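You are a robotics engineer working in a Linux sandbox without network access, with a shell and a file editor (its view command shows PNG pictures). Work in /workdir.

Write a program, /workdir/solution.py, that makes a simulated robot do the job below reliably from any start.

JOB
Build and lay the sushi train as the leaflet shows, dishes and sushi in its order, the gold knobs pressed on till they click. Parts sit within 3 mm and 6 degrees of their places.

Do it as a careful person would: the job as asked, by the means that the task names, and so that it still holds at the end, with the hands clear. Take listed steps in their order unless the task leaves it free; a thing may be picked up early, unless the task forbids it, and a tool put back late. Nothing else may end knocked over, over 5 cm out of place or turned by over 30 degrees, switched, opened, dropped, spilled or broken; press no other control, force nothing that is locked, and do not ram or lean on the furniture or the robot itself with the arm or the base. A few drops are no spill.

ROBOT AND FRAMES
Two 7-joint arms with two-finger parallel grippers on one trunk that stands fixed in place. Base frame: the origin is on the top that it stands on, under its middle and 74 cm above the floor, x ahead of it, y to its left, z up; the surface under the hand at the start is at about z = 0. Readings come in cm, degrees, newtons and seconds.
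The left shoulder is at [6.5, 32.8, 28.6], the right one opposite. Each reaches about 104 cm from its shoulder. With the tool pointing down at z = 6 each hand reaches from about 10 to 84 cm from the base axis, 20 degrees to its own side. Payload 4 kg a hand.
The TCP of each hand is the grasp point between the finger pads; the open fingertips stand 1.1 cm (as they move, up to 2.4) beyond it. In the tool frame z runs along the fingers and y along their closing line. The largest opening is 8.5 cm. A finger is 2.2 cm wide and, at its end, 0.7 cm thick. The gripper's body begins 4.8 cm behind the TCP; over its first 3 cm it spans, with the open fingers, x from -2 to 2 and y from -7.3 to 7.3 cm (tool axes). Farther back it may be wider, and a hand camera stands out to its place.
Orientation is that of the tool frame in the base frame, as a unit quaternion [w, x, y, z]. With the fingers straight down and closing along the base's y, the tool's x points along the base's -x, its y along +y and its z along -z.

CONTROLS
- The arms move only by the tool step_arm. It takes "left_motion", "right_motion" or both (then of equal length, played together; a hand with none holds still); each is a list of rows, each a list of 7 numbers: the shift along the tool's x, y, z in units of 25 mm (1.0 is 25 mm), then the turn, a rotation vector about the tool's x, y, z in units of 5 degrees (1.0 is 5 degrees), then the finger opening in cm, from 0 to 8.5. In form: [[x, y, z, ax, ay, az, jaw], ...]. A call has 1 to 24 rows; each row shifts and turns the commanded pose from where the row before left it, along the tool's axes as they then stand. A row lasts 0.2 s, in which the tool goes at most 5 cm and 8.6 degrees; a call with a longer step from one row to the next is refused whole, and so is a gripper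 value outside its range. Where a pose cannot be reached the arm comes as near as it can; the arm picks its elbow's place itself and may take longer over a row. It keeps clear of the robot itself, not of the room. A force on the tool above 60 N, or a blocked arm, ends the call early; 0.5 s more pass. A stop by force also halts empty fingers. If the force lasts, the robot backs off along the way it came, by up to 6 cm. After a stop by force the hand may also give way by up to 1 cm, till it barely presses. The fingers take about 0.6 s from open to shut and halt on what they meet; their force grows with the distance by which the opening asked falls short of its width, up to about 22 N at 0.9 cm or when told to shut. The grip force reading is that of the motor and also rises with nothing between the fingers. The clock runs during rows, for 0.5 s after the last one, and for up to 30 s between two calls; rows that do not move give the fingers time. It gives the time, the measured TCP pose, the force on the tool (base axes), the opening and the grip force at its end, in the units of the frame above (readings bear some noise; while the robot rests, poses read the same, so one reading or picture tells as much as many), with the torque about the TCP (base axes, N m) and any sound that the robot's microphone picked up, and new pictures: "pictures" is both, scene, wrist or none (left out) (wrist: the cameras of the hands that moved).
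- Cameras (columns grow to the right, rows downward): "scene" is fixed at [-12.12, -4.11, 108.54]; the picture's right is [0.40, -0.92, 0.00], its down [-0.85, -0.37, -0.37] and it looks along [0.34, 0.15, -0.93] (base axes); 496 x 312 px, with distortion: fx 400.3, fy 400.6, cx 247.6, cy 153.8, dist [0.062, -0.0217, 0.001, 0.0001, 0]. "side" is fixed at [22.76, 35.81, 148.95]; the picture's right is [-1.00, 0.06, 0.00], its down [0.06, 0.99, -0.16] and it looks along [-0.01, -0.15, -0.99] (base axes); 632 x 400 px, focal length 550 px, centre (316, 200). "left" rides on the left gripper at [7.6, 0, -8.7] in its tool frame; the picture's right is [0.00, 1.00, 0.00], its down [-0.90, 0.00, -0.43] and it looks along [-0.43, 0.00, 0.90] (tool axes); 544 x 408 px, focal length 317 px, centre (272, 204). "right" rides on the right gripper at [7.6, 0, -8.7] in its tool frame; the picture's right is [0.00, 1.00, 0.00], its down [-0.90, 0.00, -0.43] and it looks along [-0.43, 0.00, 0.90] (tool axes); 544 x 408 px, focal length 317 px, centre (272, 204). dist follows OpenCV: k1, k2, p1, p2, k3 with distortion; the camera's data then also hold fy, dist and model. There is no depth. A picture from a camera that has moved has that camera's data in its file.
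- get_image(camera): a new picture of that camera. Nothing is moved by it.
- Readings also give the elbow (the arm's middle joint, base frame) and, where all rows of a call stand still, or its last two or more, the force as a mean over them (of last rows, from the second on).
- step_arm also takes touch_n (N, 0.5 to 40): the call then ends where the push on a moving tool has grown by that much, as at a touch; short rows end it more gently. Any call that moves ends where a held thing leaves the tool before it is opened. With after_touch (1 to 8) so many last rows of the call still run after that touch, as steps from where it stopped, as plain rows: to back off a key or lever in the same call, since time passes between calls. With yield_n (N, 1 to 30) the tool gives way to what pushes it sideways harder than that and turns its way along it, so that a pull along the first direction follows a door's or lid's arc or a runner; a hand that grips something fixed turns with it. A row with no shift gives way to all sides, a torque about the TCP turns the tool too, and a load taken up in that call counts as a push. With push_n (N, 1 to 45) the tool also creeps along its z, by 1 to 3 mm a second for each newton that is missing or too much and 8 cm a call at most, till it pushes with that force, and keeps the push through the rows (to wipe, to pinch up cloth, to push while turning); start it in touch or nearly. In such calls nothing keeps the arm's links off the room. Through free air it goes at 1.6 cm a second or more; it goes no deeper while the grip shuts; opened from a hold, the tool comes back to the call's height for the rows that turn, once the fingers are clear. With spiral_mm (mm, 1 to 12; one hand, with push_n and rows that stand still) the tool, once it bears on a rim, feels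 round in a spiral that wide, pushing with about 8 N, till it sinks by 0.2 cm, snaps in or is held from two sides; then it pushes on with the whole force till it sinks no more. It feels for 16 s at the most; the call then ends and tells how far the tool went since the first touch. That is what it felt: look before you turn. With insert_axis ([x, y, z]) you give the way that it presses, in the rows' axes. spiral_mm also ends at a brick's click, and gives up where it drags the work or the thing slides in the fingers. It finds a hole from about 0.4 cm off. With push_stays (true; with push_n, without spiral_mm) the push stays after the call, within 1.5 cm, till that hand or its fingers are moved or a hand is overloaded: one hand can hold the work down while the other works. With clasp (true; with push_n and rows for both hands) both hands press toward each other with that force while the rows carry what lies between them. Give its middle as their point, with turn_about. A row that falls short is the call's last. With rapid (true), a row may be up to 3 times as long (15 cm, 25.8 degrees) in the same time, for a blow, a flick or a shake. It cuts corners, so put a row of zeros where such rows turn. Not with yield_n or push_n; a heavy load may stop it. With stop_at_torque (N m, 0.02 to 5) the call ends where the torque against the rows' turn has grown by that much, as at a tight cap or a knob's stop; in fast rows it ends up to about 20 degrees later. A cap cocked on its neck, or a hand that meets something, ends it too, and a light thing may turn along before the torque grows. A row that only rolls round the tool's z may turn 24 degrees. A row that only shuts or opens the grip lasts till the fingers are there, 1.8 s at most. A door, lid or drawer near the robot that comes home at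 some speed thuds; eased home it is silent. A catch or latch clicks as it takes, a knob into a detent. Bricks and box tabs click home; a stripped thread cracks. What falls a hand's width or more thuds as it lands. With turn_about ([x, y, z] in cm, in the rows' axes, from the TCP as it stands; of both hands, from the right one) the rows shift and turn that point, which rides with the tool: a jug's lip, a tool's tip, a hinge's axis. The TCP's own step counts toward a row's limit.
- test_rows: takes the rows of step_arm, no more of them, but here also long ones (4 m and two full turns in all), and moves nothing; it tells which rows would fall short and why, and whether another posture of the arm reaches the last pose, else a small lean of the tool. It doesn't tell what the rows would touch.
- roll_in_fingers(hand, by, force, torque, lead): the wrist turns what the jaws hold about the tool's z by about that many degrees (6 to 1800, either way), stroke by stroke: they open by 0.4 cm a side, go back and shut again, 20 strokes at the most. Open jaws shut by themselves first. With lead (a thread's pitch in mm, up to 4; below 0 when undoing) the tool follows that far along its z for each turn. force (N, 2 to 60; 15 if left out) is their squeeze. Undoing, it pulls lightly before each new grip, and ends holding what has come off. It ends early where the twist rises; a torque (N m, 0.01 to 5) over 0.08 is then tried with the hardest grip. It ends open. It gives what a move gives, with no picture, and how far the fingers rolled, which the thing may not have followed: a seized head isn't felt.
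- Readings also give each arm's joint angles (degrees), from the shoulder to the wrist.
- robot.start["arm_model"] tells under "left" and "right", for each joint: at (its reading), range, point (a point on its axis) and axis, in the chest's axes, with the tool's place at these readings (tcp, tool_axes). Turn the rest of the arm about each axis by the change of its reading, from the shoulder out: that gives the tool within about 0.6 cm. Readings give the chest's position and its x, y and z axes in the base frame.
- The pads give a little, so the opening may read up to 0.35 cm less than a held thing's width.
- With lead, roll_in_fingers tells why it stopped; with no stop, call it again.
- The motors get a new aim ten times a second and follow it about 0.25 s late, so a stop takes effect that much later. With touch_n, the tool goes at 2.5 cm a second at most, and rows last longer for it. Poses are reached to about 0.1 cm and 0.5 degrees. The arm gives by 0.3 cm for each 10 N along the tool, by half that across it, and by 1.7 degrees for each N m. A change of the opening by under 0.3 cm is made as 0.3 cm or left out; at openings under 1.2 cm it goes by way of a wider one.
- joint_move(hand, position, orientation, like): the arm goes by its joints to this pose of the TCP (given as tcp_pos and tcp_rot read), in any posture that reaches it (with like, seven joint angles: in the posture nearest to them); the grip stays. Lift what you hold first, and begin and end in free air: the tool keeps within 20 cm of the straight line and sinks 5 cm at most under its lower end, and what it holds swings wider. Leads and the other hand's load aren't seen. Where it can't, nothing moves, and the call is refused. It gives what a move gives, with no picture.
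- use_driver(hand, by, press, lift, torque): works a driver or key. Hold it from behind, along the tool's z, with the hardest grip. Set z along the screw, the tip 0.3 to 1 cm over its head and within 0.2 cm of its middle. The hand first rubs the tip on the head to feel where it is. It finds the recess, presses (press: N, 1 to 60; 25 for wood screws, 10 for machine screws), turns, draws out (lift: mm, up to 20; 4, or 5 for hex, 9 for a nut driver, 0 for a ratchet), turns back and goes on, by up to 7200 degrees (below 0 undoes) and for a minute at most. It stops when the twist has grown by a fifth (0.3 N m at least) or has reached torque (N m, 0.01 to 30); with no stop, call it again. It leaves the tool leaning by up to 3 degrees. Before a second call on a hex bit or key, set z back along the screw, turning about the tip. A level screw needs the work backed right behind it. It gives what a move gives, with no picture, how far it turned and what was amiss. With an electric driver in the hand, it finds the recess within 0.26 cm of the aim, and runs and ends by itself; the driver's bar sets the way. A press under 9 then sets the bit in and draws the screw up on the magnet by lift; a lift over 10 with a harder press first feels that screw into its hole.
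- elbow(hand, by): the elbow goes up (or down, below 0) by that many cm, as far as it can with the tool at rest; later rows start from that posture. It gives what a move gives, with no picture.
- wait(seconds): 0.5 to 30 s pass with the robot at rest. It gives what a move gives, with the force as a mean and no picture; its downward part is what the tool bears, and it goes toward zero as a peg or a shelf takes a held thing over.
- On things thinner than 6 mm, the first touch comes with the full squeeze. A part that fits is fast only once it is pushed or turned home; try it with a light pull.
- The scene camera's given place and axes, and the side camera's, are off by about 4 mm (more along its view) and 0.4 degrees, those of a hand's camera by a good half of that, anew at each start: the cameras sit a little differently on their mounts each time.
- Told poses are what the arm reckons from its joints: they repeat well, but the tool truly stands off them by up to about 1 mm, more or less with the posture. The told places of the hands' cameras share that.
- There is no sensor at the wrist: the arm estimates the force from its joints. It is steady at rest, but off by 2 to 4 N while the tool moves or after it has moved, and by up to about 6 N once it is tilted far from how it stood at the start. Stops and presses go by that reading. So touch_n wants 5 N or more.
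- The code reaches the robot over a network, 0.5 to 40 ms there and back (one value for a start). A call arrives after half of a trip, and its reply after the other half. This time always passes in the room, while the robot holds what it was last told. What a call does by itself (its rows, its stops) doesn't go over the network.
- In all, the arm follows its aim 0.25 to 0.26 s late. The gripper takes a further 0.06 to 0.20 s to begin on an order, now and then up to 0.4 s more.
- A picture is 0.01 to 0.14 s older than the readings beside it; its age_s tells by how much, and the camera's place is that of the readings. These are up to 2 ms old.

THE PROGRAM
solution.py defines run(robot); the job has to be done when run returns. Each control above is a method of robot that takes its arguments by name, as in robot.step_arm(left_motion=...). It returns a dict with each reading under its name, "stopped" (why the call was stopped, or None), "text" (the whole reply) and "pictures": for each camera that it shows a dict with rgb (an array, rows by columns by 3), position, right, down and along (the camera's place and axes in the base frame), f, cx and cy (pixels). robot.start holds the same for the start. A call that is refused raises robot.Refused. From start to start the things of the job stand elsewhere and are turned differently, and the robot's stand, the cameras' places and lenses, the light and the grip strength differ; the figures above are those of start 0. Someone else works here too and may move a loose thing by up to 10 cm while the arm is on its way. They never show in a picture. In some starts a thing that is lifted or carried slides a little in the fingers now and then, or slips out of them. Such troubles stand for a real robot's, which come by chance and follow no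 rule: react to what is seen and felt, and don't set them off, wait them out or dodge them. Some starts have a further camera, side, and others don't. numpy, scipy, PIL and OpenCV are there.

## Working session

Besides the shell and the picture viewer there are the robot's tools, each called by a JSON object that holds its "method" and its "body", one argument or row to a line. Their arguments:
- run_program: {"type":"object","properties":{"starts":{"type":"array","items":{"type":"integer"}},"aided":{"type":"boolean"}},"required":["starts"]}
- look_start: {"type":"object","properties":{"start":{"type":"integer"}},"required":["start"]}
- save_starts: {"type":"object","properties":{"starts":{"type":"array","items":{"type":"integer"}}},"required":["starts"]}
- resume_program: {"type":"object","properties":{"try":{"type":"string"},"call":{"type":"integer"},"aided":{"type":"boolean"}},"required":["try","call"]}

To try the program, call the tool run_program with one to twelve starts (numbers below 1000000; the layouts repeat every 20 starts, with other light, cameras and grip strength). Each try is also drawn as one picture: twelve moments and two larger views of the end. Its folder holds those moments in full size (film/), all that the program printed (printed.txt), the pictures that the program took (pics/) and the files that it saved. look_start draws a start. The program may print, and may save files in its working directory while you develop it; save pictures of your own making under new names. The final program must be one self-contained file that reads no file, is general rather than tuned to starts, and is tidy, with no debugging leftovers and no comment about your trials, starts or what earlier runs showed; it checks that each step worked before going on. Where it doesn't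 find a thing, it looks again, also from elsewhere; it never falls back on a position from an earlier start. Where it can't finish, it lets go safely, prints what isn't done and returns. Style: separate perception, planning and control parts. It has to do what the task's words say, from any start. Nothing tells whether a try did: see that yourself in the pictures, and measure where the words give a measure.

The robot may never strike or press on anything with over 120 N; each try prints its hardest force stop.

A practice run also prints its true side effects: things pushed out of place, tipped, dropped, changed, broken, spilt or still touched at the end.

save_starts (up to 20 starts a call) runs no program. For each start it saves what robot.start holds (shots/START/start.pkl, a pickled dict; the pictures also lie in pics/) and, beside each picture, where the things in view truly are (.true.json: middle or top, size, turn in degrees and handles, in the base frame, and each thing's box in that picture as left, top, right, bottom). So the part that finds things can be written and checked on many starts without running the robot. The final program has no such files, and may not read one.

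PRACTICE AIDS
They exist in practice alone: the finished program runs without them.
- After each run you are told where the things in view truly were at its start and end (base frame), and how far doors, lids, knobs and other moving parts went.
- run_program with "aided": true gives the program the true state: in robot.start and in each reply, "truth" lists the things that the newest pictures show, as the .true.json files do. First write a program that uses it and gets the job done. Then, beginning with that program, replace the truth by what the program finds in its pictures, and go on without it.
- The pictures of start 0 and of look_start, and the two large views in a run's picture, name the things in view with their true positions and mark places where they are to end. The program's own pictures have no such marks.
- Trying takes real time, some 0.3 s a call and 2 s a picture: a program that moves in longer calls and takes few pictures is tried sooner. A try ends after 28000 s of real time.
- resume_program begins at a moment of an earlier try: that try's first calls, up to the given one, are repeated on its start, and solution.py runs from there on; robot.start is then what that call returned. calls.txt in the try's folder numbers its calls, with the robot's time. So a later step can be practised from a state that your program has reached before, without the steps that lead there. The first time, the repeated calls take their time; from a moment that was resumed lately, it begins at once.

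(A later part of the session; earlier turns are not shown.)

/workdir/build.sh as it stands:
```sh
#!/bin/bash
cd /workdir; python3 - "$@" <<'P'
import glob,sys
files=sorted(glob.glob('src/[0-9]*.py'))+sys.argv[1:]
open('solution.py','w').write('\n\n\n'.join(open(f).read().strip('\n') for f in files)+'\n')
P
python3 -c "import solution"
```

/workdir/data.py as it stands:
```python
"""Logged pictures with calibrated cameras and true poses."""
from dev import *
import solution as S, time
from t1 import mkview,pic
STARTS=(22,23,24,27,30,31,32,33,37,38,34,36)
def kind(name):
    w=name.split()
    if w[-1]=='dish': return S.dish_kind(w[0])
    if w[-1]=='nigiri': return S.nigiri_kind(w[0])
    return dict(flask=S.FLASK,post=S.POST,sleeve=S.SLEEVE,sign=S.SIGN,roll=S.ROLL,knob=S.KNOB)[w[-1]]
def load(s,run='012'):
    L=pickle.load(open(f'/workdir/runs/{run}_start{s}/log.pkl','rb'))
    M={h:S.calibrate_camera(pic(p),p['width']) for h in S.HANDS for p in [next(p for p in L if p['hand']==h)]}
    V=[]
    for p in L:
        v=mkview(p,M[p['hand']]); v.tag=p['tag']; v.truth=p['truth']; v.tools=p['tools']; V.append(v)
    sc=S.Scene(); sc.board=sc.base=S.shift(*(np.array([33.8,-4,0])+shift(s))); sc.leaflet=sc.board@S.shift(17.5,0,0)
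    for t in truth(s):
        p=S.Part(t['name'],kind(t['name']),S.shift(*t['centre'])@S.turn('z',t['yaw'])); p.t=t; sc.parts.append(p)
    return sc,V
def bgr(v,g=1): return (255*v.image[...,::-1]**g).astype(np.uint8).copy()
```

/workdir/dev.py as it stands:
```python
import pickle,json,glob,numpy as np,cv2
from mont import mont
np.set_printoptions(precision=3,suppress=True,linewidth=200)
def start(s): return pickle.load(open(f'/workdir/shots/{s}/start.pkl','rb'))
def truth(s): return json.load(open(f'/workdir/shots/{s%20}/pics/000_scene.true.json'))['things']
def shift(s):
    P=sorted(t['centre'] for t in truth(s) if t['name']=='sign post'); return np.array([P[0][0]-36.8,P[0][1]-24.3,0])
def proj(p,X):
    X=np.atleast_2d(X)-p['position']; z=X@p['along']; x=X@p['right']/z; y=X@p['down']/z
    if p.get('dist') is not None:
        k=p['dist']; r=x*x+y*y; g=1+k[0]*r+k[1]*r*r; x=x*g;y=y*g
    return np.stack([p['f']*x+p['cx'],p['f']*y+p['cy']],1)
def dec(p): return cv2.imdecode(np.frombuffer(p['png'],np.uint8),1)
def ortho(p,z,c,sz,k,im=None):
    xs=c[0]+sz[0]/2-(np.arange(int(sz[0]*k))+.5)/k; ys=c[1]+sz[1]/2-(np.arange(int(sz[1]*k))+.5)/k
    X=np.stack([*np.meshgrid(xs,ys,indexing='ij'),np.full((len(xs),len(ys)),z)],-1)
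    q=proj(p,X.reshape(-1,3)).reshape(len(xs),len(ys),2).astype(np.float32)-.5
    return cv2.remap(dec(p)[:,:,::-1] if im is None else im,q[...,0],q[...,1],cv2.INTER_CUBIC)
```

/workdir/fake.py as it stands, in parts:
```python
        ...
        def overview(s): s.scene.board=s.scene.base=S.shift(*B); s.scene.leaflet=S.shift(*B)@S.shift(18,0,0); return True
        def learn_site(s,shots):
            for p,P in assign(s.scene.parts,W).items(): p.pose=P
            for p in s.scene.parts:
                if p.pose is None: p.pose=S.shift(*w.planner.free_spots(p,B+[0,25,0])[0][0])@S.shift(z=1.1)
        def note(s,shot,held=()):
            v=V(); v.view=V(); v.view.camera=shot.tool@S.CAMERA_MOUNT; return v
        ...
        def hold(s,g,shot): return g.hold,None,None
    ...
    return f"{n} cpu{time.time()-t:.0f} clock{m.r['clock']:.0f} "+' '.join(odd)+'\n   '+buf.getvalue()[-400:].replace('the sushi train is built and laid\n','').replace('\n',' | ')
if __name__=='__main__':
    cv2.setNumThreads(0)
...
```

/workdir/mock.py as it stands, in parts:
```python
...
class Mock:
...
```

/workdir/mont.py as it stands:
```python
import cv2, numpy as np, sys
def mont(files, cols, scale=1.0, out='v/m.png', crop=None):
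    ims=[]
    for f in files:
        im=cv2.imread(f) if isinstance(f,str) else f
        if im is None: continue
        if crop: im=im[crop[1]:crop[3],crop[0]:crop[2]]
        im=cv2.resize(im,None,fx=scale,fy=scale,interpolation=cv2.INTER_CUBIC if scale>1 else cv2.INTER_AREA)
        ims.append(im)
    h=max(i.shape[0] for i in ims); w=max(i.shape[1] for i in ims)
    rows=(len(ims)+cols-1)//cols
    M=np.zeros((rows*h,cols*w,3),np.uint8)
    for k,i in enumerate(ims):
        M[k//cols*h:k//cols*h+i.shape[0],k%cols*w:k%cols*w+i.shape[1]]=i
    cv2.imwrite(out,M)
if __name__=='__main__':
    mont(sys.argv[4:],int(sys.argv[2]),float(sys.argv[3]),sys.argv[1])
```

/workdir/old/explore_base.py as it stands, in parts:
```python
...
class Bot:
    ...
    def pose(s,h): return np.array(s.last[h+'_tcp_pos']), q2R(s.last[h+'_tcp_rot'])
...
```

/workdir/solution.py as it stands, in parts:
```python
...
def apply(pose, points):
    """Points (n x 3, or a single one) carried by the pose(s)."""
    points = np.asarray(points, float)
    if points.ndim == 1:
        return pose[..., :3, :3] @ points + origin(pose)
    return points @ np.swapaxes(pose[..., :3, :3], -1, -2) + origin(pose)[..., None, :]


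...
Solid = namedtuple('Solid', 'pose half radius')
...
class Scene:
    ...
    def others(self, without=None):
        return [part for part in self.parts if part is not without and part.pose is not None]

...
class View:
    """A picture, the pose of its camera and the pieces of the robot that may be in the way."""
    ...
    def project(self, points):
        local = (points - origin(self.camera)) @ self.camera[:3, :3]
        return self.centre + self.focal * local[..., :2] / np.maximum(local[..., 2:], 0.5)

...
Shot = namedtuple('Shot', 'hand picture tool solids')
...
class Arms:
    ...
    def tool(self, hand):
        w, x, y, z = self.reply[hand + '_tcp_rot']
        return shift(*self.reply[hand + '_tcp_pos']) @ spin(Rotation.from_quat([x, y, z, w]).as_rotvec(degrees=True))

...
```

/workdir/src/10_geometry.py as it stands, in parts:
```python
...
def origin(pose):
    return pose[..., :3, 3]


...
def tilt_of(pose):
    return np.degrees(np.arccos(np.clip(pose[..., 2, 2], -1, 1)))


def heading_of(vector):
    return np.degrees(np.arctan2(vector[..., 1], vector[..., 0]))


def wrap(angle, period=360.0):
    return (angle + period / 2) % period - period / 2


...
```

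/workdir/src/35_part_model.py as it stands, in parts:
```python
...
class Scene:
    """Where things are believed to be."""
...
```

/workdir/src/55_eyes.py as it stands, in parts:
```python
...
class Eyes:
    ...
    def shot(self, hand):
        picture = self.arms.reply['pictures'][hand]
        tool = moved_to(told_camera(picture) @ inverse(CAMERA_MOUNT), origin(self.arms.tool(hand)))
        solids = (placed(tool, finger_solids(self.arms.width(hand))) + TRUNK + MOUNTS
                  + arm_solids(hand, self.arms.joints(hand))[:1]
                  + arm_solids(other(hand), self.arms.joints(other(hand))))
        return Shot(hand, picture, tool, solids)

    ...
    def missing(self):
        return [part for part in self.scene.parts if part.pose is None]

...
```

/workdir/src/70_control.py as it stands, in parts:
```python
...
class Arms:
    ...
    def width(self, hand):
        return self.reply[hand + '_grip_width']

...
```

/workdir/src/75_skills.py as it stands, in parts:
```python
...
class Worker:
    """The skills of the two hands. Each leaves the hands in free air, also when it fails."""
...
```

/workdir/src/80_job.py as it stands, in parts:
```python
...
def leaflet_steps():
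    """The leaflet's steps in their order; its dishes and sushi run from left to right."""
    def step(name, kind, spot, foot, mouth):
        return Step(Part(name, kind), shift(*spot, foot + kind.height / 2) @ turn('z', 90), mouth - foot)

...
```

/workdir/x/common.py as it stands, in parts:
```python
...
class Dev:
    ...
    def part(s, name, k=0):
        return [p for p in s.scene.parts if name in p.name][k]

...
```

```bash
cd /workdir && cat > x/log.py <<'E'
import pickle, sys, time
np.set_printoptions(precision=2, suppress=True, linewidth=200)
LOG, W = [], []
def ev(*a):
    with open('events.txt', 'a') as f:
        print(f"{W[0].arms.reply['clock']:6.1f}", *a, file=f)
_print = print
def print(*a, **k):
    _print(*a, **k)
    if 'file' not in k and W: ev('##', *a)
def wrapm(cls, name, after=None, before=None):
    f = getattr(cls, name)
    def g(s, *a, **k):
        if before: before(s, *a, **k)
        r = f(s, *a, **k)
        if after: after(s, r, *a, **k)
        return r
    setattr(cls, name, g)
def stack():
    f = sys._getframe(); n = []
    while f: n.append(f.f_code.co_name); f = f.f_back
    return [x for x in n if x in vars(Worker) and x not in ('shoot', 'look')]
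def log_shot(e, shot, hand):
    w = W[0]; r = w.arms.reply; p = dict(shot.picture); p['png'] = cv2.imencode('.png', p.pop('rgb'))[1].tobytes(); g = w.grasp
    p.update(tag=stack(), hand=hand, tool=shot.tool, solids=[tuple(s) for s in shot.solids], width=r[hand + '_grip_width'], truth=r.get('truth'), clock=r['clock'],
             board=w.scene.board, base=w.scene.base, leaflet=w.scene.leaflet, poses=[(q.name, q.pose, q.done) for q in w.scene.parts],
             held=g and (g.part.name, g.hand, g.hold), mounts=dict(e.mounts), gains=dict(e.gains), step=CUR[0])
    with open('log.pkl', 'ab') as f: pickle.dump(p, f)
    LOG.append(0)
CUR = [None]
wrapm(Worker, '__init__', lambda s, r, *a: W.append(s))
wrapm(Eyes, 'shot', log_shot)
def B(p): return None if p is None else (origin(p) - origin(W[0].scene.board) * [1, 1, 0]).round(2)
wrapm(Eyes, 'learn_site', lambda s, r, *a: ev('site', origin(s.scene.board), round(heading_of(s.scene.base[:3, 0]), 2), [(p.name, None if p.pose is None else round(tilt_of(p.pose))) for p in s.scene.parts if p.pose is None or tilt_of(p.pose) > 1]))
wrapm(Eyes, 'inspect', lambda s, r, p, *a: ev('inspect', p.name, B(p.pose), round(tilt_of(p.pose)), f'#{len(LOG)-1}'))
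wrapm(Worker, 'search', before=lambda s, *a: ev('search', [p.name for p in s.eyes.missing()], f'#{len(LOG)}'))
wrapm(Worker, 'pick', before=lambda s, g, *a: ev('pick', g.part.name, g.hand, B(g.part.pose), 'tilt', round(tilt_of(g.part.pose)), 'lean', round(180 - tilt_of(g.hover.tool)), 'open', round(g.opening - g.width, 1), f'#{len(LOG)}'),
      after=lambda s, r, g, *a: ev('   got', s.arms.width(g.hand), s.arms.reply[g.hand + '_gripper_force']))
def log_hold(s, r, g, shot):
    ev('   hold', (origin(r[0]) - origin(g.hold))[[0, 2]], round(np.degrees(Rotation.from_matrix(r[0][:3, :3] @ g.hold[:3, :3].T).as_rotvec())[1], 1), f'q {r[1].quality:.2f} {r[2].quality:.2f} a{r[2].area:.0f} #{len(LOG)-1}')
wrapm(Eyes, 'hold', log_hold)
wrapm(Arms, 'lower', lambda s, r, h, *a, **k: ev('   lower', round(r, 2), 'F', s.reply[h + '_contact_force'], 'stop' if s.reply['stopped'] else '', s.sounds.strip()))
def log_place(s, r, step, *a):
    m, goal = r[1:]; ev('   placed', (origin(m.pose) - origin(goal))[:2], round(wrap(heading_of(m.pose[:3, 0]) - heading_of(goal[:3, 0]), 180), 1), f'q{m.quality:.2f} a{m.area:.0f} #{len(LOG)-1}', r[0], f'cpu{time.process_time():.0f}')
wrapm(Worker, 'check_place', log_place)
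def log_call(s, r, control, **k):
    if (r and 'as much as was asked' not in r) or s.reply.get('heard'): ev('   !', control, r, s.reply.pop('heard', None))
wrapm(Arms, 'call', log_call)
_carry_out = carry_out
def carry_out(worker, step):
    CUR[0] = step.part.name; _carry_out(worker, step)
E
./build.sh x/log.py && export OMP_NUM_THREADS=1 OPENBLAS_NUM_THREADS=1 && cat > /tmp/a.py <<'E'
import sys,os; sys.path.insert(0,'/workdir')
from mock import *
m=Mock(5); os.makedirs('/tmp/mock',exist_ok=True); os.chdir('/tmp/mock')
sc=S.Scene(); steps=S.leaflet_steps(); sc.parts=[s.part for s in steps]; w=S.Worker(m,sc); print(w.eyes.overview(), sc.board[:3,3])
sh=[w.eyes.shot(h) for h in S.HANDS]; w.eyes.learn_site(sh); print([(p.name,p.pose is None) for p in sc.parts])
print(w.eyes.note(sh[0]))
E
python3 /tmp/a.py 2>&1 | tail -5 | cut -c1-600
```

```text
True [29.   -4.14  0.  ]
[('soy flask', True), ('left post', True), ('right post', False), ('left sleeve', False), ('right sleeve', True), ('sign', False), ('left knob', False), ('right knob', True), ('red dish', False), ('blue dish', True), ('white dish', False), ('green dish', True), ('black dish', True), ('egg sushi', False), ('carrot sushi', False), ('roll sushi', True), ('beetroot sushi', True), ('cucumber sushi', False)]
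<solution.Sight object at 0x7f0dde1fa490>
```

{"method": "run_program", "body": {
  "starts": [5,24,23],
  "aided": true
}}

```text
start 5: the program ran to its end; ended at 737 s after 377 calls; force stops 0; side effects: none; picture: runs/013_start5/film.png
truly, at the start (base frame, cm): mini soy flask middle [18.6, 27.3, 3.5], turned -132.0 degrees; sign post middle [31.8, 30.5, 7.1], turned -90.0 degrees; red post sleeve middle [26.8, 34.1, 3.2], turned -75.0 degrees; sign post middle [31.8, 24.3, 7.1], turned -90.0 degrees; red post sleeve middle [34.0, 20.3, 3.2], turned -90.0 degrees; slip-on sushi sign middle [39.8, 33.6, 4.0], turned -49.0 degrees; red footed dish middle [40.1, -37.2, 2.4], turned -70.0 degrees; egg nigiri middle [38.0, -43.9, 0.8], turned 8.0 degrees; blue footed dish middle [14.2, -22.4, 2.4], turned 175.0 degrees; carrot nigiri middle [40.9, -26.4, 2.5], turned -110.0 degrees; white footed dish middle [40.2, -9.1, 2.4], turned -65.0 degrees; seaweed roll middle [41.7, -42.3, 2.5], turned 129.0 degrees; green footed dish middle [14.5, -31.1, 2.4], turned 54.0 degrees; beetroot nigiri middle [28.2, -25.1, 2.5], turned -54.0 degrees; black footed dish middle [17.2, -14.4, 2.4], turned -91.0 degrees; cucumber nigiri middle [31.9, -40.5, 2.5], turned 0.0 degrees
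truly, at the end (base frame, cm): mini soy flask middle [28.9, -4.0, 7.5], turned -132.0 degrees; sign post middle [28.8, -11.8, 11.1], turned 166.0 degrees; red post sleeve middle [28.8, 3.8, 9.0], turned 164.0 degrees; sign post middle [28.8, 3.8, 11.1], turned -151.0 degrees; red post sleeve middle [28.8, -11.8, 9.0], turned -103.0 degrees; slip-on sushi sign middle [28.8, -4.1, 12.8], turned -90.0 degrees; red footed dish middle [28.9, 8.7, 6.9], turned 123.0 degrees; egg nigiri middle [28.9, 8.8, 7.8], turned 89.0 degrees; blue footed dish middle [23.6, 2.1, 6.9], turned -6.0 degrees; carrot nigiri middle [23.7, 2.2, 7.8], turned -91.0 degrees; white footed dish middle [23.7, -4.0, 6.9], turned -64.0 degrees; seaweed roll middle [23.6, -3.9, 7.8], turned 129.0 degrees; green footed dish middle [23.6, -10.1, 6.9], turned -96.0 degrees; beetroot nigiri middle [23.6, -10.0, 7.8], turned -90.0 degrees; black footed dish middle [28.7, -16.8, 6.9], turned -44.0 degrees; cucumber nigiri middle [28.7, -16.7, 7.8], turned 89.0 degrees
the sushi train is built and laid

start 24: the program ran to its end; ended at 251 s after 120 calls; force stops 0; side effects: none; picture: runs/013_start24/film.png
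truly, at the start (base frame, cm): mini soy flask middle [20.5, 41.1, 3.5], turned -100.0 degrees; sign post middle [31.8, 45.5, 7.1], turned -90.0 degrees; red post sleeve middle [32.8, 34.6, 3.2], turned -75.0 degrees; sign post middle [31.8, 39.3, 7.1], turned -90.0 degrees; red post sleeve middle [30.6, 42.8, 3.2], turned -168.0 degrees; slip-on sushi sign middle [32.3, 53.2, 0.8], turned 177.0 degrees; red footed dish middle [32.6, -16.7, 2.4], turned -78.0 degrees; egg nigiri middle [27.7, -26.5, 2.5], turned 49.0 degrees; blue footed dish middle [12.5, -5.2, 1.1], turned 48.0 degrees; carrot nigiri middle [40.7, -4.7, 2.5], turned 25.0 degrees; white footed dish middle [27.8, -9.5, 2.4], turned -90.0 degrees; seaweed roll middle [42.3, -24.5, 2.5], turned -24.0 degrees; green footed dish middle [12.5, -24.8, 1.1], turned -1.0 degrees; beetroot nigiri middle [39.2, 5.5, 2.5], turned -14.0 degrees; black footed dish middle [21.8, -9.3, 2.4], turned -96.0 degrees; cucumber nigiri middle [38.2, -14.1, 2.5], turned 130.0 degrees
truly, at the end (base frame, cm): mini soy flask middle [28.8, 11.0, 7.5], turned -86.0 degrees; sign post middle [28.8, 3.2, 11.1], turned -89.0 degrees; red post sleeve middle [28.8, 18.7, 9.0], turned -83.0 degrees; sign post middle [28.8, 18.8, 11.1], turned -105.0 degrees; red post sleeve middle [28.8, 3.1, 9.0], turned -175.0 degrees; slip-on sushi sign middle [32.3, 53.2, 0.8], turned 177.0 degrees; red footed dish middle [32.6, -16.7, 2.4], turned -78.0 degrees; egg nigiri middle [27.7, -26.5, 2.5], turned 49.0 degrees; blue footed dish middle [12.5, -5.2, 1.1], turned 48.0 degrees; carrot nigiri middle [40.7, -4.7, 2.5], turned 25.0 degrees; white footed dish middle [27.8, -9.5, 2.4], turned -90.0 degrees; seaweed roll middle [42.3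, -24.5, 2.5], turned -24.0 degrees; green footed dish middle [12.5, -24.8, 1.1], turned -1.0 degrees; beetroot nigiri middle [39.2, 5.5, 2.5], turned -14.0 degrees; black footed dish middle [21.8, -9.3, 2.4], turned -96.0 degrees; cucumber nigiri middle [38.2, -14.1, 2.5], turned 130.0 degrees
sign: no way to grasp the sign
sign: no way to grasp the sign
sign: no way to grasp the sign
sign: no way to grasp the sign
sign: no way to grasp the sign
sign: no way to grasp the sign
sign: no way to grasp the sign
sign: no way to grasp the sign
sign: no way to grasp the sign
sign: no way to grasp the sign
sign: no way to grasp the sign
giving up: the sign could not be put in its place
not done: sign, left knob, right knob, red dish, blue dish, white dish, green dish, black dish, egg sushi, carrot sushi, roll sushi, beetroot sushi, cucumber sushi

start 23: the program ran to its end; ended at 1062 s after 547 calls; force stops 0; side effects: none; picture: runs/013_start23/film.png
truly, at the start (base frame, cm): mini soy flask middle [16.3, 22.4, 1.0], turned 91.0 degrees; sign post middle [36.8, 30.5, 7.1], turned -90.0 degrees; red post sleeve middle [31.1, 36.1, 1.5], turned 169.0 degrees; sign post middle [36.8, 24.3, 7.1], turned -90.0 degrees; red post sleeve middle [36.2, 38.7, 0.9], turned 171.0 degrees; slip-on sushi sign middle [48.3, 24.3, 4.0], turned -153.0 degrees; red footed dish middle [45.7, -39.5, 2.4], turned -102.0 degrees; egg nigiri middle [44.3, -32.1, 2.5], turned -15.0 degrees; blue footed dish middle [20.9, -36.9, 2.4], turned 156.0 degrees; carrot nigiri middle [49.8, -11.0, 0.6], turned 91.0 degrees; white footed dish middle [32.8, -24.5, 2.4], turned -90.0 degrees; seaweed roll middle [50.7, -31.7, 0.9], turned -92.0 degrees; green footed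 dish middle [22.1, -19.4, 2.4], turned 179.0 degrees; beetroot nigiri middle [44.3, -18.1, 2.5], turned -68.0 degrees; black footed dish middle [19.3, -42.8, 2.4], turned 100.0 degrees; cucumber nigiri middle [42.7, -29.0, 2.5], turned 8.0 degrees
truly, at the end (base frame, cm): mini soy flask middle [33.9, -3.9, 7.5], turned 68.0 degrees; sign post middle [33.8, -11.8, 11.1], turned -104.0 degrees; red post sleeve middle [33.8, -11.8, 9.0], turned -161.0 degrees; sign post middle [33.8, 3.8, 11.1], turned -150.0 degrees; red post sleeve middle [33.8, 3.8, 9.0], turned 82.0 degrees; slip-on sushi sign middle [33.8, -4.0, 12.8], turned -90.0 degrees; blue footed dish middle [28.6, 2.1, 6.9], turned -56.0 degrees; carrot nigiri middle [28.6, 2.3, 7.8], turned 88.0 degrees; white footed dish middle [28.6, -3.9, 6.9], turned -120.0 degrees; green footed dish middle [28.6, -10.1, 6.9], turned 165.0 degrees; beetroot nigiri middle [28.6, -9.9, 7.8], turned -90.0 degrees; black footed dish middle [33.8, -16.8, 6.9], turned 84.0 degrees; gold post knob middle [33.8, -11.8, 16.4], turned -119.0 degrees; gold post knob middle [33.8, 3.8, 16.4], turned -65.0 degrees
carrot sushi: no way to set the carrot sushi down
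the sushi train is built and laid
```

```bash
cd /workdir && cut -c1-150 runs/013_start5/events.txt
```

```text
  47.0 site [28.88 -3.97 -0.  ] -0.5 [('roll sushi', 10)]
  47.0 pick soy flask right [-10.27  31.28   3.5 ] tilt 0 lean 10 open 1.6 #10
  79.2    got 1.97 26.1
  83.6    hold [-0.28  0.21] 0.7 q -0.18 -0.15 a6070 #11
  87.8    lower 0.29 F [0.0, -0.7, 1.7] stop 
  91.2    placed [ 0.06 -0.02] 0.0 q-0.10 a3166 #12 True cpu9
  91.2 pick left post left [ 2.92 28.33  7.1 ] tilt 0 lean 0 open 1.6 #13
 109.9    got 0.99 44.0
 112.8    hold [-0.01  0.64] -5.2 q -0.62 -0.57 a2438 #14
 118.2    lower 0.1 F [-2.2, 2.2, -0.9]  
 120.2    lower 0.33 F [-1.4, 2.2, 0.5] stop 
 124.3    placed [-0.06 -0.37] 0.0 q-0.28 a1649 #15 True cpu10
 124.3 pick right post left [ 3.02 34.54  7.1 ] tilt 0 lean 0 open 1.6 #16
 138.2    got 0.99 43.8
 142.2    hold [0.07 0.61] -7.3 q -0.68 -0.63 a2318 #17
 146.9    lower 0.0 F [-2.0, 1.3, -0.5]  
 149.1    lower 0.33 F [-1.2, 1.5, 0.7] stop 
 152.4    placed [-0.09 -0.42] 0.0 q-0.20 a1640 #18 True cpu11
 160.8 inspect left sleeve [-2.01 38.14  3.2 ] 0 #20
 160.8 pick left sleeve left [-2.01 38.14  3.2 ] tilt 0 lean 20 open 1.6 #21
 171.4    got 1.77 26.2
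 176.1    hold [-0.02 -0.05] 0.3 q 0.78 0.79 a3347 #22
 180.9    lower -0.03 F [-2.4, 2.0, -0.6]  
 186.8    lower 0.25 F [-0.4, 0.1, 0.9] stop 
 190.8    placed [-0.04 -0.03] 0.0 q0.76 a996 #23 True cpu12
 190.8 pick right sleeve left [ 5.25 24.28  3.2 ] tilt 0 lean 0 open 1.6 #24
 205.0    got 1.71 25.6
 208.5    hold [-0.04  0.14] 1.5 q 0.74 0.75 a2816 #25
 213.1    lower -0.04 F [0.5, 1.6, 0.1]  
 218.9    lower 0.5 F [-1.1, 1.8, 1.2] stop 
 222.9    placed [0.13 0.02] 0.0 q0.59 a597 #26 True cpu13
 230.5 inspect sign [11.04 37.73  4.  ] 0 #28
 230.5 pick sign left [11.04 37.73  4.  ] tilt 0 lean 10 open 1.6 #29
 240.9    got 0.49 40.7
 245.1    hold [-0.1  0.1] -0.7 q -0.17 -0.16 a15598 #30
 249.9    lower -0.03 F [-0.9, 2.4, 0.9]  
 254.4    lower 0.32 F [-1.2, 2.6, 2.0] stop 
 258.0    placed [ 0.01 -0.01] -0.0 q-0.10 a7472 #31 True cpu14
 258.0 pick left knob left [-1.3  18.27  2.8 ] tilt 0 lean 0 open 1.6 #32
 270.2    got 1.97 35.8
 274.3    hold [-0.26  0.43] -7.6 q -0.06 0.04 a2164 #33
 278.0    lower 1.03 F [-0.1, 2.4, 0.1] stop 
 282.8    lower 0.01 F [-1.0, 2.6, 2.0]  
 284.7    lower 0.58 F [-1.4, 1.2, 12.9]  
 295.2    ! step_arm None snap
 295.2    lower 1.1 F [-0.1, 4.3, 23.4]  snap
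 298.8    placed [ 0.03 -0.33] 0.0 q0.58 a1099 #34 True cpu14
 298.8 pick right knob left [12.5 20.4  2.8] tilt 0 lean 0 open 1.6 #35
 316.2    got 1.88 33.3
 320.5    hold [-0.24  0.39] -7.6 q -0.19 -0.09 a2142 #36
 325.1    lower 0.11 F [-0.9, 2.0, 2.0]  
 327.0    lower 0.75 F [-1.2, 3.4, 12.8]  
 337.4    ! step_arm None snap
 337.4    lower 1.13 F [1.0, 1.2, 16.4]  snap
 341.0    placed [0.06 0.03] 0.0 q0.62 a1112 #37 True cpu15
 341.0 pick red dish right [ 11.2  -33.2    2.35] tilt 0 lean 10 open 1.6 #38
 358.1    got 3.57 25.7
 366.0    hold [ 0.   -0.11] 1.1 q 0.93 0.94 a6463 #39
 370.3    lower 0.22 F [-0.2, 0.0, 4.4]  
 373.6    placed [-0.02  0.  ] 0.0 q0.89 a3456 #40 True cpu17
 390.0 inspect blue dish [-14.63 -18.41   2.35] 0 #42
 390.0 pick blue dish left [-14.63 -18.41   2.35] tilt 0 lean 10 open 1.6 #43
 414.8    got 3.6 25.8
 425.9    hold [-0.09  0.1 ] -2.8 q 0.54 0.54 a5566 #44
 430.0    lower 0.26 F [-0.8, 1.2, 0.8] stop 
 433.3    placed [-0.06  0.01] 0.0 q0.90 a3445 #45 True cpu20
 433.3 pick white dish right [11.36 -5.06  2.35] tilt 0 lean 0 open 1.6 #46
 452.8    got 3.57 25.8
 458.2    hold [-0.47  0.11] 11.6 q 0.18 0.40 a5259 #47
 462.1    lower 0.4 F [-2.0, -0.5, 2.8] stop 
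 465.5    placed [-0.16 -0.04] 0.0 q0.07 a3410 #48 True cpu21
 473.8 inspect green dish [-14.33 -27.11   2.35] 0 #50
 473.8 pick green dish left [-14.33 -27.11   2.35] tilt 0 lean 20 open 1.6 #51
 496.1    got 3.57 25.5
 506.4    hold [-0.11  0.12] -3.8 q 0.18 0.20 a5007 #52
 511.0    lower 0.28 F [-0.8, 1.4, 0.7] stop 
 514.8    placed [ 0.01 -0.04] 0.0 q0.67 a3515 #53 True cpu24
 514.8 pick black dish left [-11.66 -10.47   2.35] tilt 0 lean 0 open 1.6 #54
 526.9    got 3.6 25.6
 531.0    hold [-0.07  0.19] 4.6 q 0.06 0.09 a5794 #55
 534.9    lower 0.51 F [0.4, 1.8, 2.1] stop 
 538.3    placed [0.11 0.01] 0.0 q0.35 a3402 #56 True cpu25
 556.8 inspect egg sushi [  9.14 -39.86   0.96] 5 #58
 556.8 pick egg sushi right [  9.14 -39.86   0.96] tilt 5 lean 35 open 1.6 #59
 567.1    got 2.29 10.2
 571.1    hold [0.12 0.05] 5.0 q 0.65 0.76 a3014 #60
 575.9    lower 0.32 F [0.9, -0.8, 0.0] stop 
 578.5 pick egg sushi right [ -7.1  -34.98   2.5 ] tilt 0 lean 20 open 1.6 #61
 589.7    got 1.25 15.1
 596.4    hold [-0.1   0.09] -0.6 q -0.02 -0.02 a1443 #62
 600.0    lower 0.01 F [-1.9, 0.1, 1.6]  
 603.4    placed [-0.03 -0.01] -1.0 q0.71 a1007 #63 True cpu28
 603.4 pick carrot sushi right [ 12.02 -22.36   2.5 ] tilt 0 lean 0 open 1.6 #64
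 617.7    got 2.29 9.8
 623.9    hold [-0.22  0.32] -2.3 q 0.04 0.08 a2468 #65
 627.7    lower -0.01 F [0.3, -1.5, 0.3]  
 631.3    placed [-0.11  0.11] -0.3 q0.67 a1250 #66 True cpu29
 641.2 inspect roll sushi [ 12.88 -38.36   2.45] 0 #68
 641.2 pick roll sushi right [ 12.88 -38.36   2.45] tilt 0 lean 0 open 1.6 #69
 653.7    got 1.51 4.4
 660.6    hold [-0.54 -0.18] 10.6 q -0.31 -0.03 a1842 #70
 664.5    lower -0.02 F [-0.6, -1.2, 1.2]  
 667.8    placed [0.22 0.34] 0.0 q-0.17 a977 #71 True cpu30
 667.8 pick beetroot sushi left [ -0.73 -21.06   2.5 ] tilt 0 lean 0 open 1.6 #72
 691.6    got 2.23 8.2
 695.8    hold [-0.18  0.29] 1.6 q -0.09 -0.06 a2487 #73
 699.6    lower -0.03 F [-1.5, -0.5, 0.1]  
 703.0    placed [ 0.02 -0.02] 0.9 q0.70 a1246 #74 True cpu31
 703.0 pick cucumber sushi right [  3.03 -36.53   2.5 ] tilt 0 lean 0 open 1.6 #75
 720.7    got 1.19 17.0
 725.5    hold [0.23 0.15] 0.1 q -0.37 0.00 a0 #76
 729.1    lower -0.02 F [-0.3, -2.3, 1.3]  
 732.5    placed [0.06 0.03] -6.3 q0.17 a38 #77 True cpu32
 736.6 ## the sushi train is built and laid
```

View /workdir/runs/013_start5/film.png

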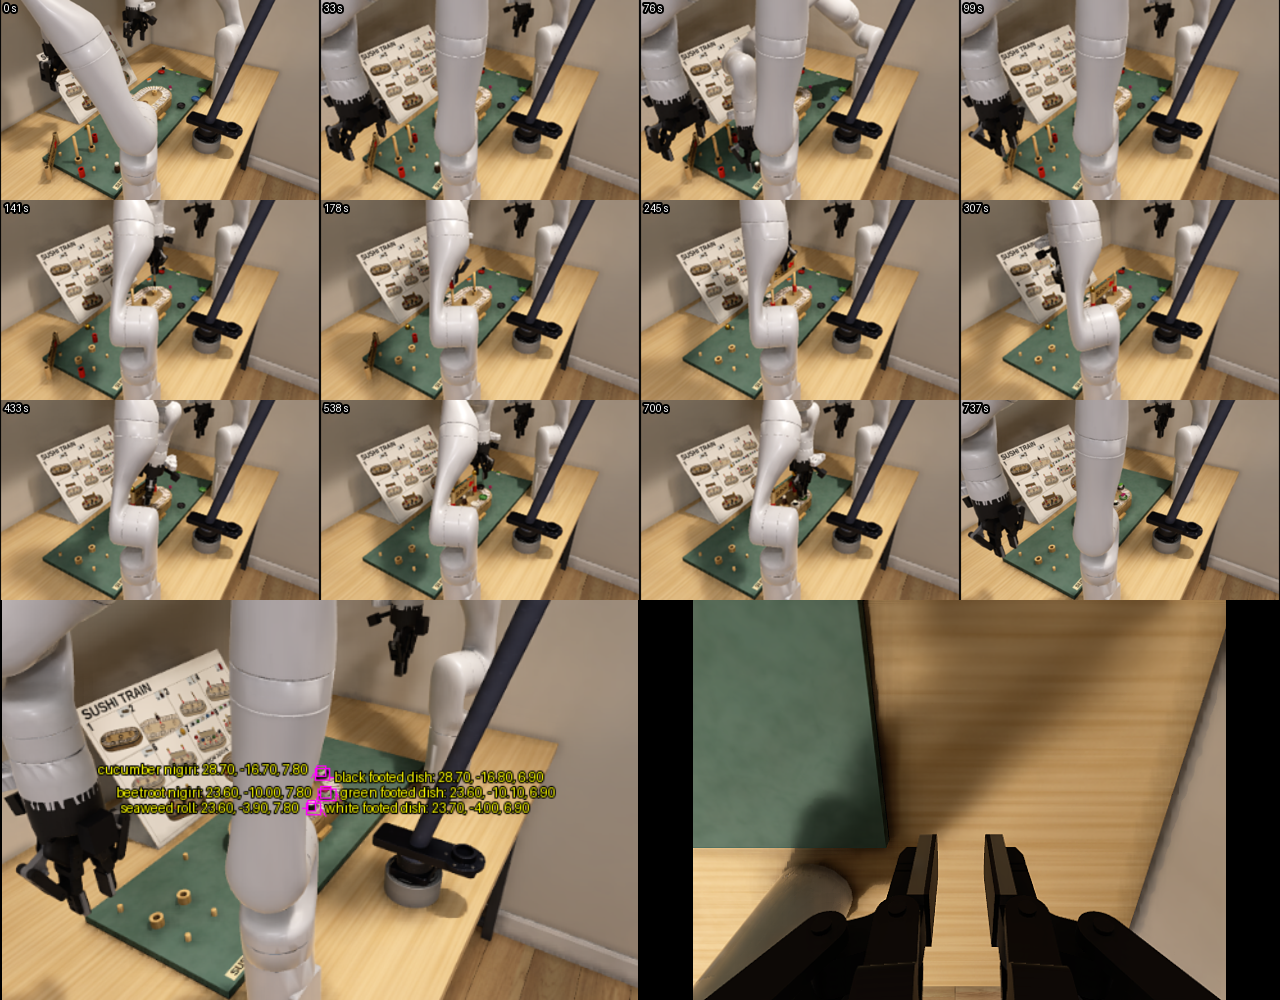

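```bash
cd /workdir && cat > lg.py <<'E'
"""Reading the logs of whole tries."""
from dev import *
import solution as S, sys, time
def read(run):
    L=[]
    with open(f'/workdir/runs/{run}/log.pkl','rb') as f:
        while True:
            try: L.append(pickle.load(f))
            except EOFError: break
    for p in L: p['mounts']=L[-1]['mounts']; p['gains']=L[-1]['gains']
    return L
def shot(p): return S.Shot(p['hand'],dict(p,rgb=dec(p)),p['tool'],[S.Solid(*s) for s in p['solids']])
def view(p): s=shot(p); return S.View(s.picture,s.tool@p['mounts'][s.hand],s.solids)
_ST=None
def scene(p,L=None):
    global _ST
    _ST=_ST or S.leaflet_steps(); sc=S.Scene(); sc.board,sc.base,sc.leaflet=p['board'],p['base'],p['leaflet']; sc.parts=[s.part for s in _ST]; sc.steps={s.part.name:s for s in _ST}
    for q,(n,pose,done) in zip(sc.parts,p['poses']): q.pose,q.done=pose,done
    return sc
def bgr(v,g=.7): return (255*v.image[...,::-1]**g).astype(np.uint8).copy()
def outline(im,v,part,pose,k=1,org=(0,0),col=(255,0,255)):
    for lo,up,_ in part.kind.lofts:
        if len(lo)==2 or np.ptp(up,axis=0).max()>.1: cv2.polylines(im,[np.int32(((v.project(S.apply(pose,up))-org)*k-.5)*8)],True,col,1,cv2.LINE_AA,3)
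def crop(v,part,pose,half=64,k=1.25,text='',more=()):
    c=v.project(S.origin(pose)).astype(int); im=cv2.getRectSubPix(bgr(v),(2*half,2*half),(c[0]-.5,c[1]-.5)); im=cv2.resize(im,None,fx=k,fy=k,interpolation=cv2.INTER_CUBIC)
    o=im.copy(); outline(o,v,part,pose,k,c-half)
    for P in more: outline(o,v,part,P,k,c-half,(0,255,0))
    im=cv2.addWeighted(im,.6,o,.4,0); cv2.putText(im,text,(0,10),0,.38,(255,255,255)); return im
if __name__=='__main__':
    L=read(sys.argv[1]); I=[]
    for k in map(int,sys.argv[2:]):
        p=L[k]; v=view(p); sc=scene(p); im=bgr(v)
        o=im.copy()
        for q in sc.others(): outline(o,v,q,q.pose)
        if p['held']: outline(o,v,sc.steps[p['held'][0]].part,p['tool']@p['held'][2],col=(0,255,0)) if p['held'][1]==p['hand'] else 0
        im=cv2.addWeighted(im,.55,o,.45,0); cv2.putText(im,f"{k} {p['tag'][:1]} {p['step']}",(0,12),0,.5,(255,255,255)); I.append(im)
    mont(I,min(len(I),2 if len(I)<5 else 3),1 if len(I)<5 else .8)
E
cat > /tmp/a.py <<'E'
import sys; sys.path.insert(0,'/workdir')
from lg import *
L=read(sys.argv[1]); I=[];J=[]
for k,p in enumerate(L):
    if p['tag'][:2]==['carry','fit']:
        sc=scene(p); part=sc.steps[p['held'][0]].part; I.append(crop(view(p),part,p['tool']@p['held'][2],80,.9,str(k)))
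    if p['tag'][:1]==['check_place']:
        sc=scene(p); part=sc.steps[p['step']].part; J.append(crop(view(p),part,part.pose,60,1.2,str(k)))
mont(I[:18]+J[:18],9,1)
E
python3 /tmp/a.py 013_start5
```

```text
(no output)
```

View /workdir/v/m.png

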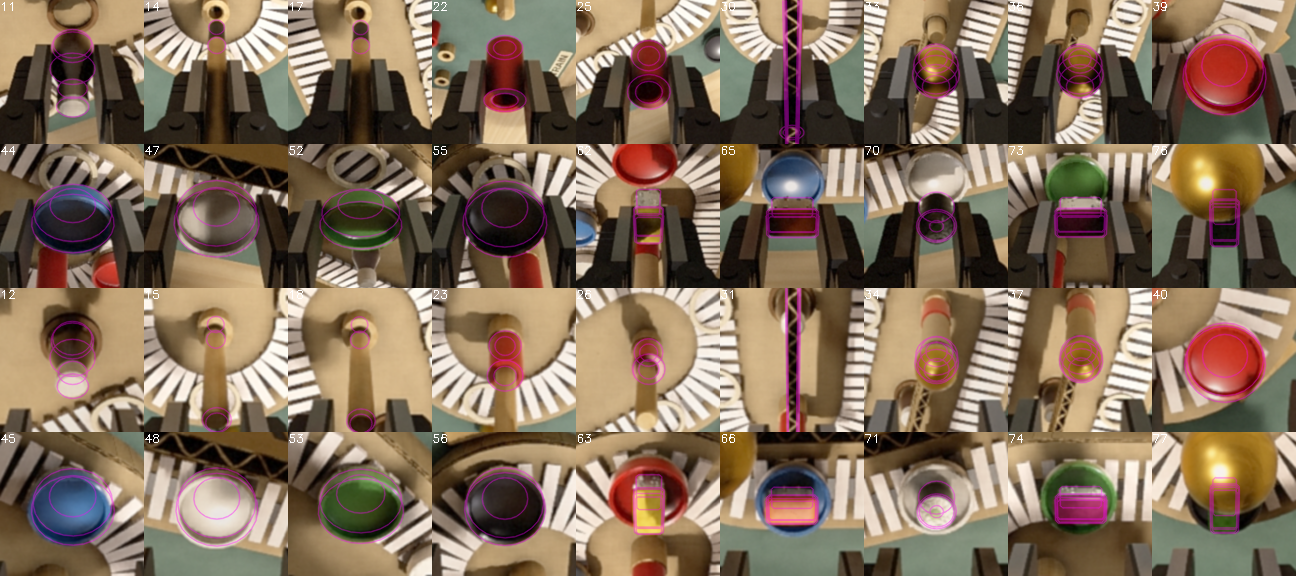

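```bash
cd /workdir && grep -v "hold\|got\|lower\|placed" runs/013_start24/events.txt | cut -c1-190 | head -14; echo; grep -v "hold\|got\|lower" runs/013_start23/events.txt | cut -c1-150 | grep -v placed; grep -A8 "pick .* knob" runs/013_start23/events.txt | grep "lower\|snap"; grep -c . runs/013_start23/events.txt
```

```text
  53.5 site [28.87 11.05 -0.  ] -0.45 [('sign', 33), ('blue dish', 28), ('green dish', 75), ('egg sushi', 12)]
  53.5 pick soy flask left [-8.36 30.06  3.5 ] tilt 0 lean 20 open 1.6 #10
  87.9 pick left post left [ 2.92 28.24  7.1 ] tilt 0 lean 0 open 1.6 #13
 112.4 search ['white dish'] #16
 143.1 pick right post left [ 2.97 34.48  7.1 ] tilt 0 lean 0 open 1.6 #21
 171.5 pick left sleeve left [ 3.88 23.51  3.2 ] tilt 0 lean 0 open 1.6 #24
 203.4 pick right sleeve left [ 1.75 31.74  3.2 ] tilt 0 lean 0 open 1.6 #27
 244.2 inspect sign [ 4.38 42.01  0.8 ] 90 #31
 244.2 ## sign: no way to grasp the sign
 244.2 ## sign: no way to grasp the sign
 244.2 ## sign: no way to grasp the sign
 244.2 ## sign: no way to grasp the sign
 244.2 ## sign: no way to grasp the sign
 244.2 ## sign: no way to grasp the sign

  47.0 site [33.95 -3.9  -0.  ] -0.57 [('soy flask', 90), ('left sleeve', 90), ('carrot sushi', 88), ('roll sushi', 90)]
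  62.6 inspect soy flask [-17.46  26.3    0.99] 90 #11
  62.6 pick soy flask right [-17.46  26.3    0.99] tilt 90 lean 10 open 1.6 #12
 108.3 inspect soy flask [-11.22  23.05   2.66] 87 #15
 108.3 pick soy flask right [-11.22  23.05   2.66] tilt 87 lean 27 open 1.6 #16
 142.7 search ['sign'] #18
 222.7 pick soy flask right [-11.   23.    3.5] tilt 0 lean 0 open 1.6 #32
 252.3 pick left post left [ 2.87 28.24  7.1 ] tilt 0 lean 0 open 1.6 #35
 283.2 pick right post left [ 2.85 34.42  7.1 ] tilt 0 lean 0 open 1.6 #38
 320.7 inspect left sleeve [ 2.35 42.59  0.89] 90 #42
 320.7 pick left sleeve left [ 2.35 42.59  0.89] tilt 90 lean 20 open 1.6 #43
 350.4 search ['sign'] #45
 356.3 pick left sleeve left [-11.   31.    3.2] tilt 0 lean 20 open 1.6 #46
 388.9 search ['sign'] #49
 401.1 inspect right sleeve [-2.82 40.    1.5 ] 0 #50
 401.1 pick right sleeve left [-2.82 40.    1.5 ] tilt 0 lean 20 open 1.6 #51
 432.9 search ['carrot sushi', 'roll sushi'] #54
 470.5 inspect sign [14.36 28.15  4.  ] 0 #60
 470.5 pick sign left [14.36 28.15  4.  ] tilt 0 lean 0 open 1.6 #61
 503.3 pick left knob left [12.47  7.46  2.8 ] tilt 0 lean 0 open 1.6 #64
 535.4    ! step_arm None snap
 539.0 pick right knob left [-1.59 21.44  2.8 ] tilt 0 lean 0 open 1.6 #67
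 573.3    ! step_arm None snap
 576.8 pick red dish right [ 11.84 -35.52   2.35] tilt 0 lean 10 open 1.6 #70
 626.7 inspect blue dish [-13.04 -32.97   2.35] 0 #74
 626.7 pick blue dish right [-13.04 -32.97   2.35] tilt 0 lean 20 open 1.6 #75
 656.5 pick white dish right [ -1.1  -20.53   2.35] tilt 0 lean 0 open 1.6 #78
 685.3 pick green dish left [-11.75 -15.47   2.35] tilt 0 lean 0 open 1.6 #81
 732.5 inspect black dish [-14.71 -38.84   2.35] 0 #85
 732.5 pick black dish right [-14.71 -38.84   2.35] tilt 0 lean 20 open 1.6 #86
 755.1 pick egg sushi right [ 10.44 -28.22   2.5 ] tilt 0 lean 0 open 1.6 #89
 788.9 inspect carrot sushi [15.91 -7.    0.56] 94 #93
 788.9 pick carrot sushi right [15.91 -7.    0.56] tilt 94 lean 6 open 1.6 #94
 807.3    ! step_arm stopped in row 6 (right hand): the held thing left the tool; the commanded pose is now the measured one None
 822.7 inspect carrot sushi [  9.15 -35.13   2.26] 92 #97
 822.7 pick carrot sushi right [  9.15 -35.13   2.26] tilt 92 lean 5 open 1.6 #98
 848.7 inspect carrot sushi [  9.05 -35.03   2.23] 95 #101
 848.7 pick carrot sushi right [  9.05 -35.03   2.23] tilt 95 lean 25 open 1.6 #102
 860.7 ## carrot sushi: no way to set the carrot sushi down
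 876.7 inspect carrot sushi [  9.18 -35.32   2.34] 90 #105
 876.7 pick carrot sushi right [  9.18 -35.32   2.34] tilt 90 lean 20 open 1.6 #106
 905.7 pick carrot sushi right [  9.  -35.    2.5] tilt 0 lean 0 open 1.6 #108
 943.0 inspect roll sushi [ 16.74 -27.76   0.87] 90 #112
 943.0 pick roll sushi right [ 16.74 -27.76   0.87] tilt 90 lean 10 open 1.6 #113
 977.6 pick roll sushi right [ 11.   -35.     2.45] tilt 0 lean 0 open 1.6 #115
1002.7 pick beetroot sushi right [ 10.39 -14.08   2.5 ] tilt 0 lean 0 open 1.6 #118
1033.5 pick cucumber sushi right [  8.85 -25.06   2.5 ] tilt 0 lean 0 open 1.6 #121
1061.8 ## the sushi train is built and laid
 523.2    lower -0.0 F [-0.4, -1.5, 1.3]  
 525.2    lower 0.57 F [-0.9, -1.3, 12.8]  
 535.4    ! step_arm None snap
 535.4    lower 1.07 F [0.1, 1.1, 21.1]  snap
 560.9    lower 0.02 F [-1.7, -0.6, 0.5]  
 562.8    lower 0.66 F [-1.3, -0.9, 11.6]  
 573.3    ! step_arm None snap
 573.3    lower 1.09 F [0.4, -0.7, 17.5]  snap
153
```

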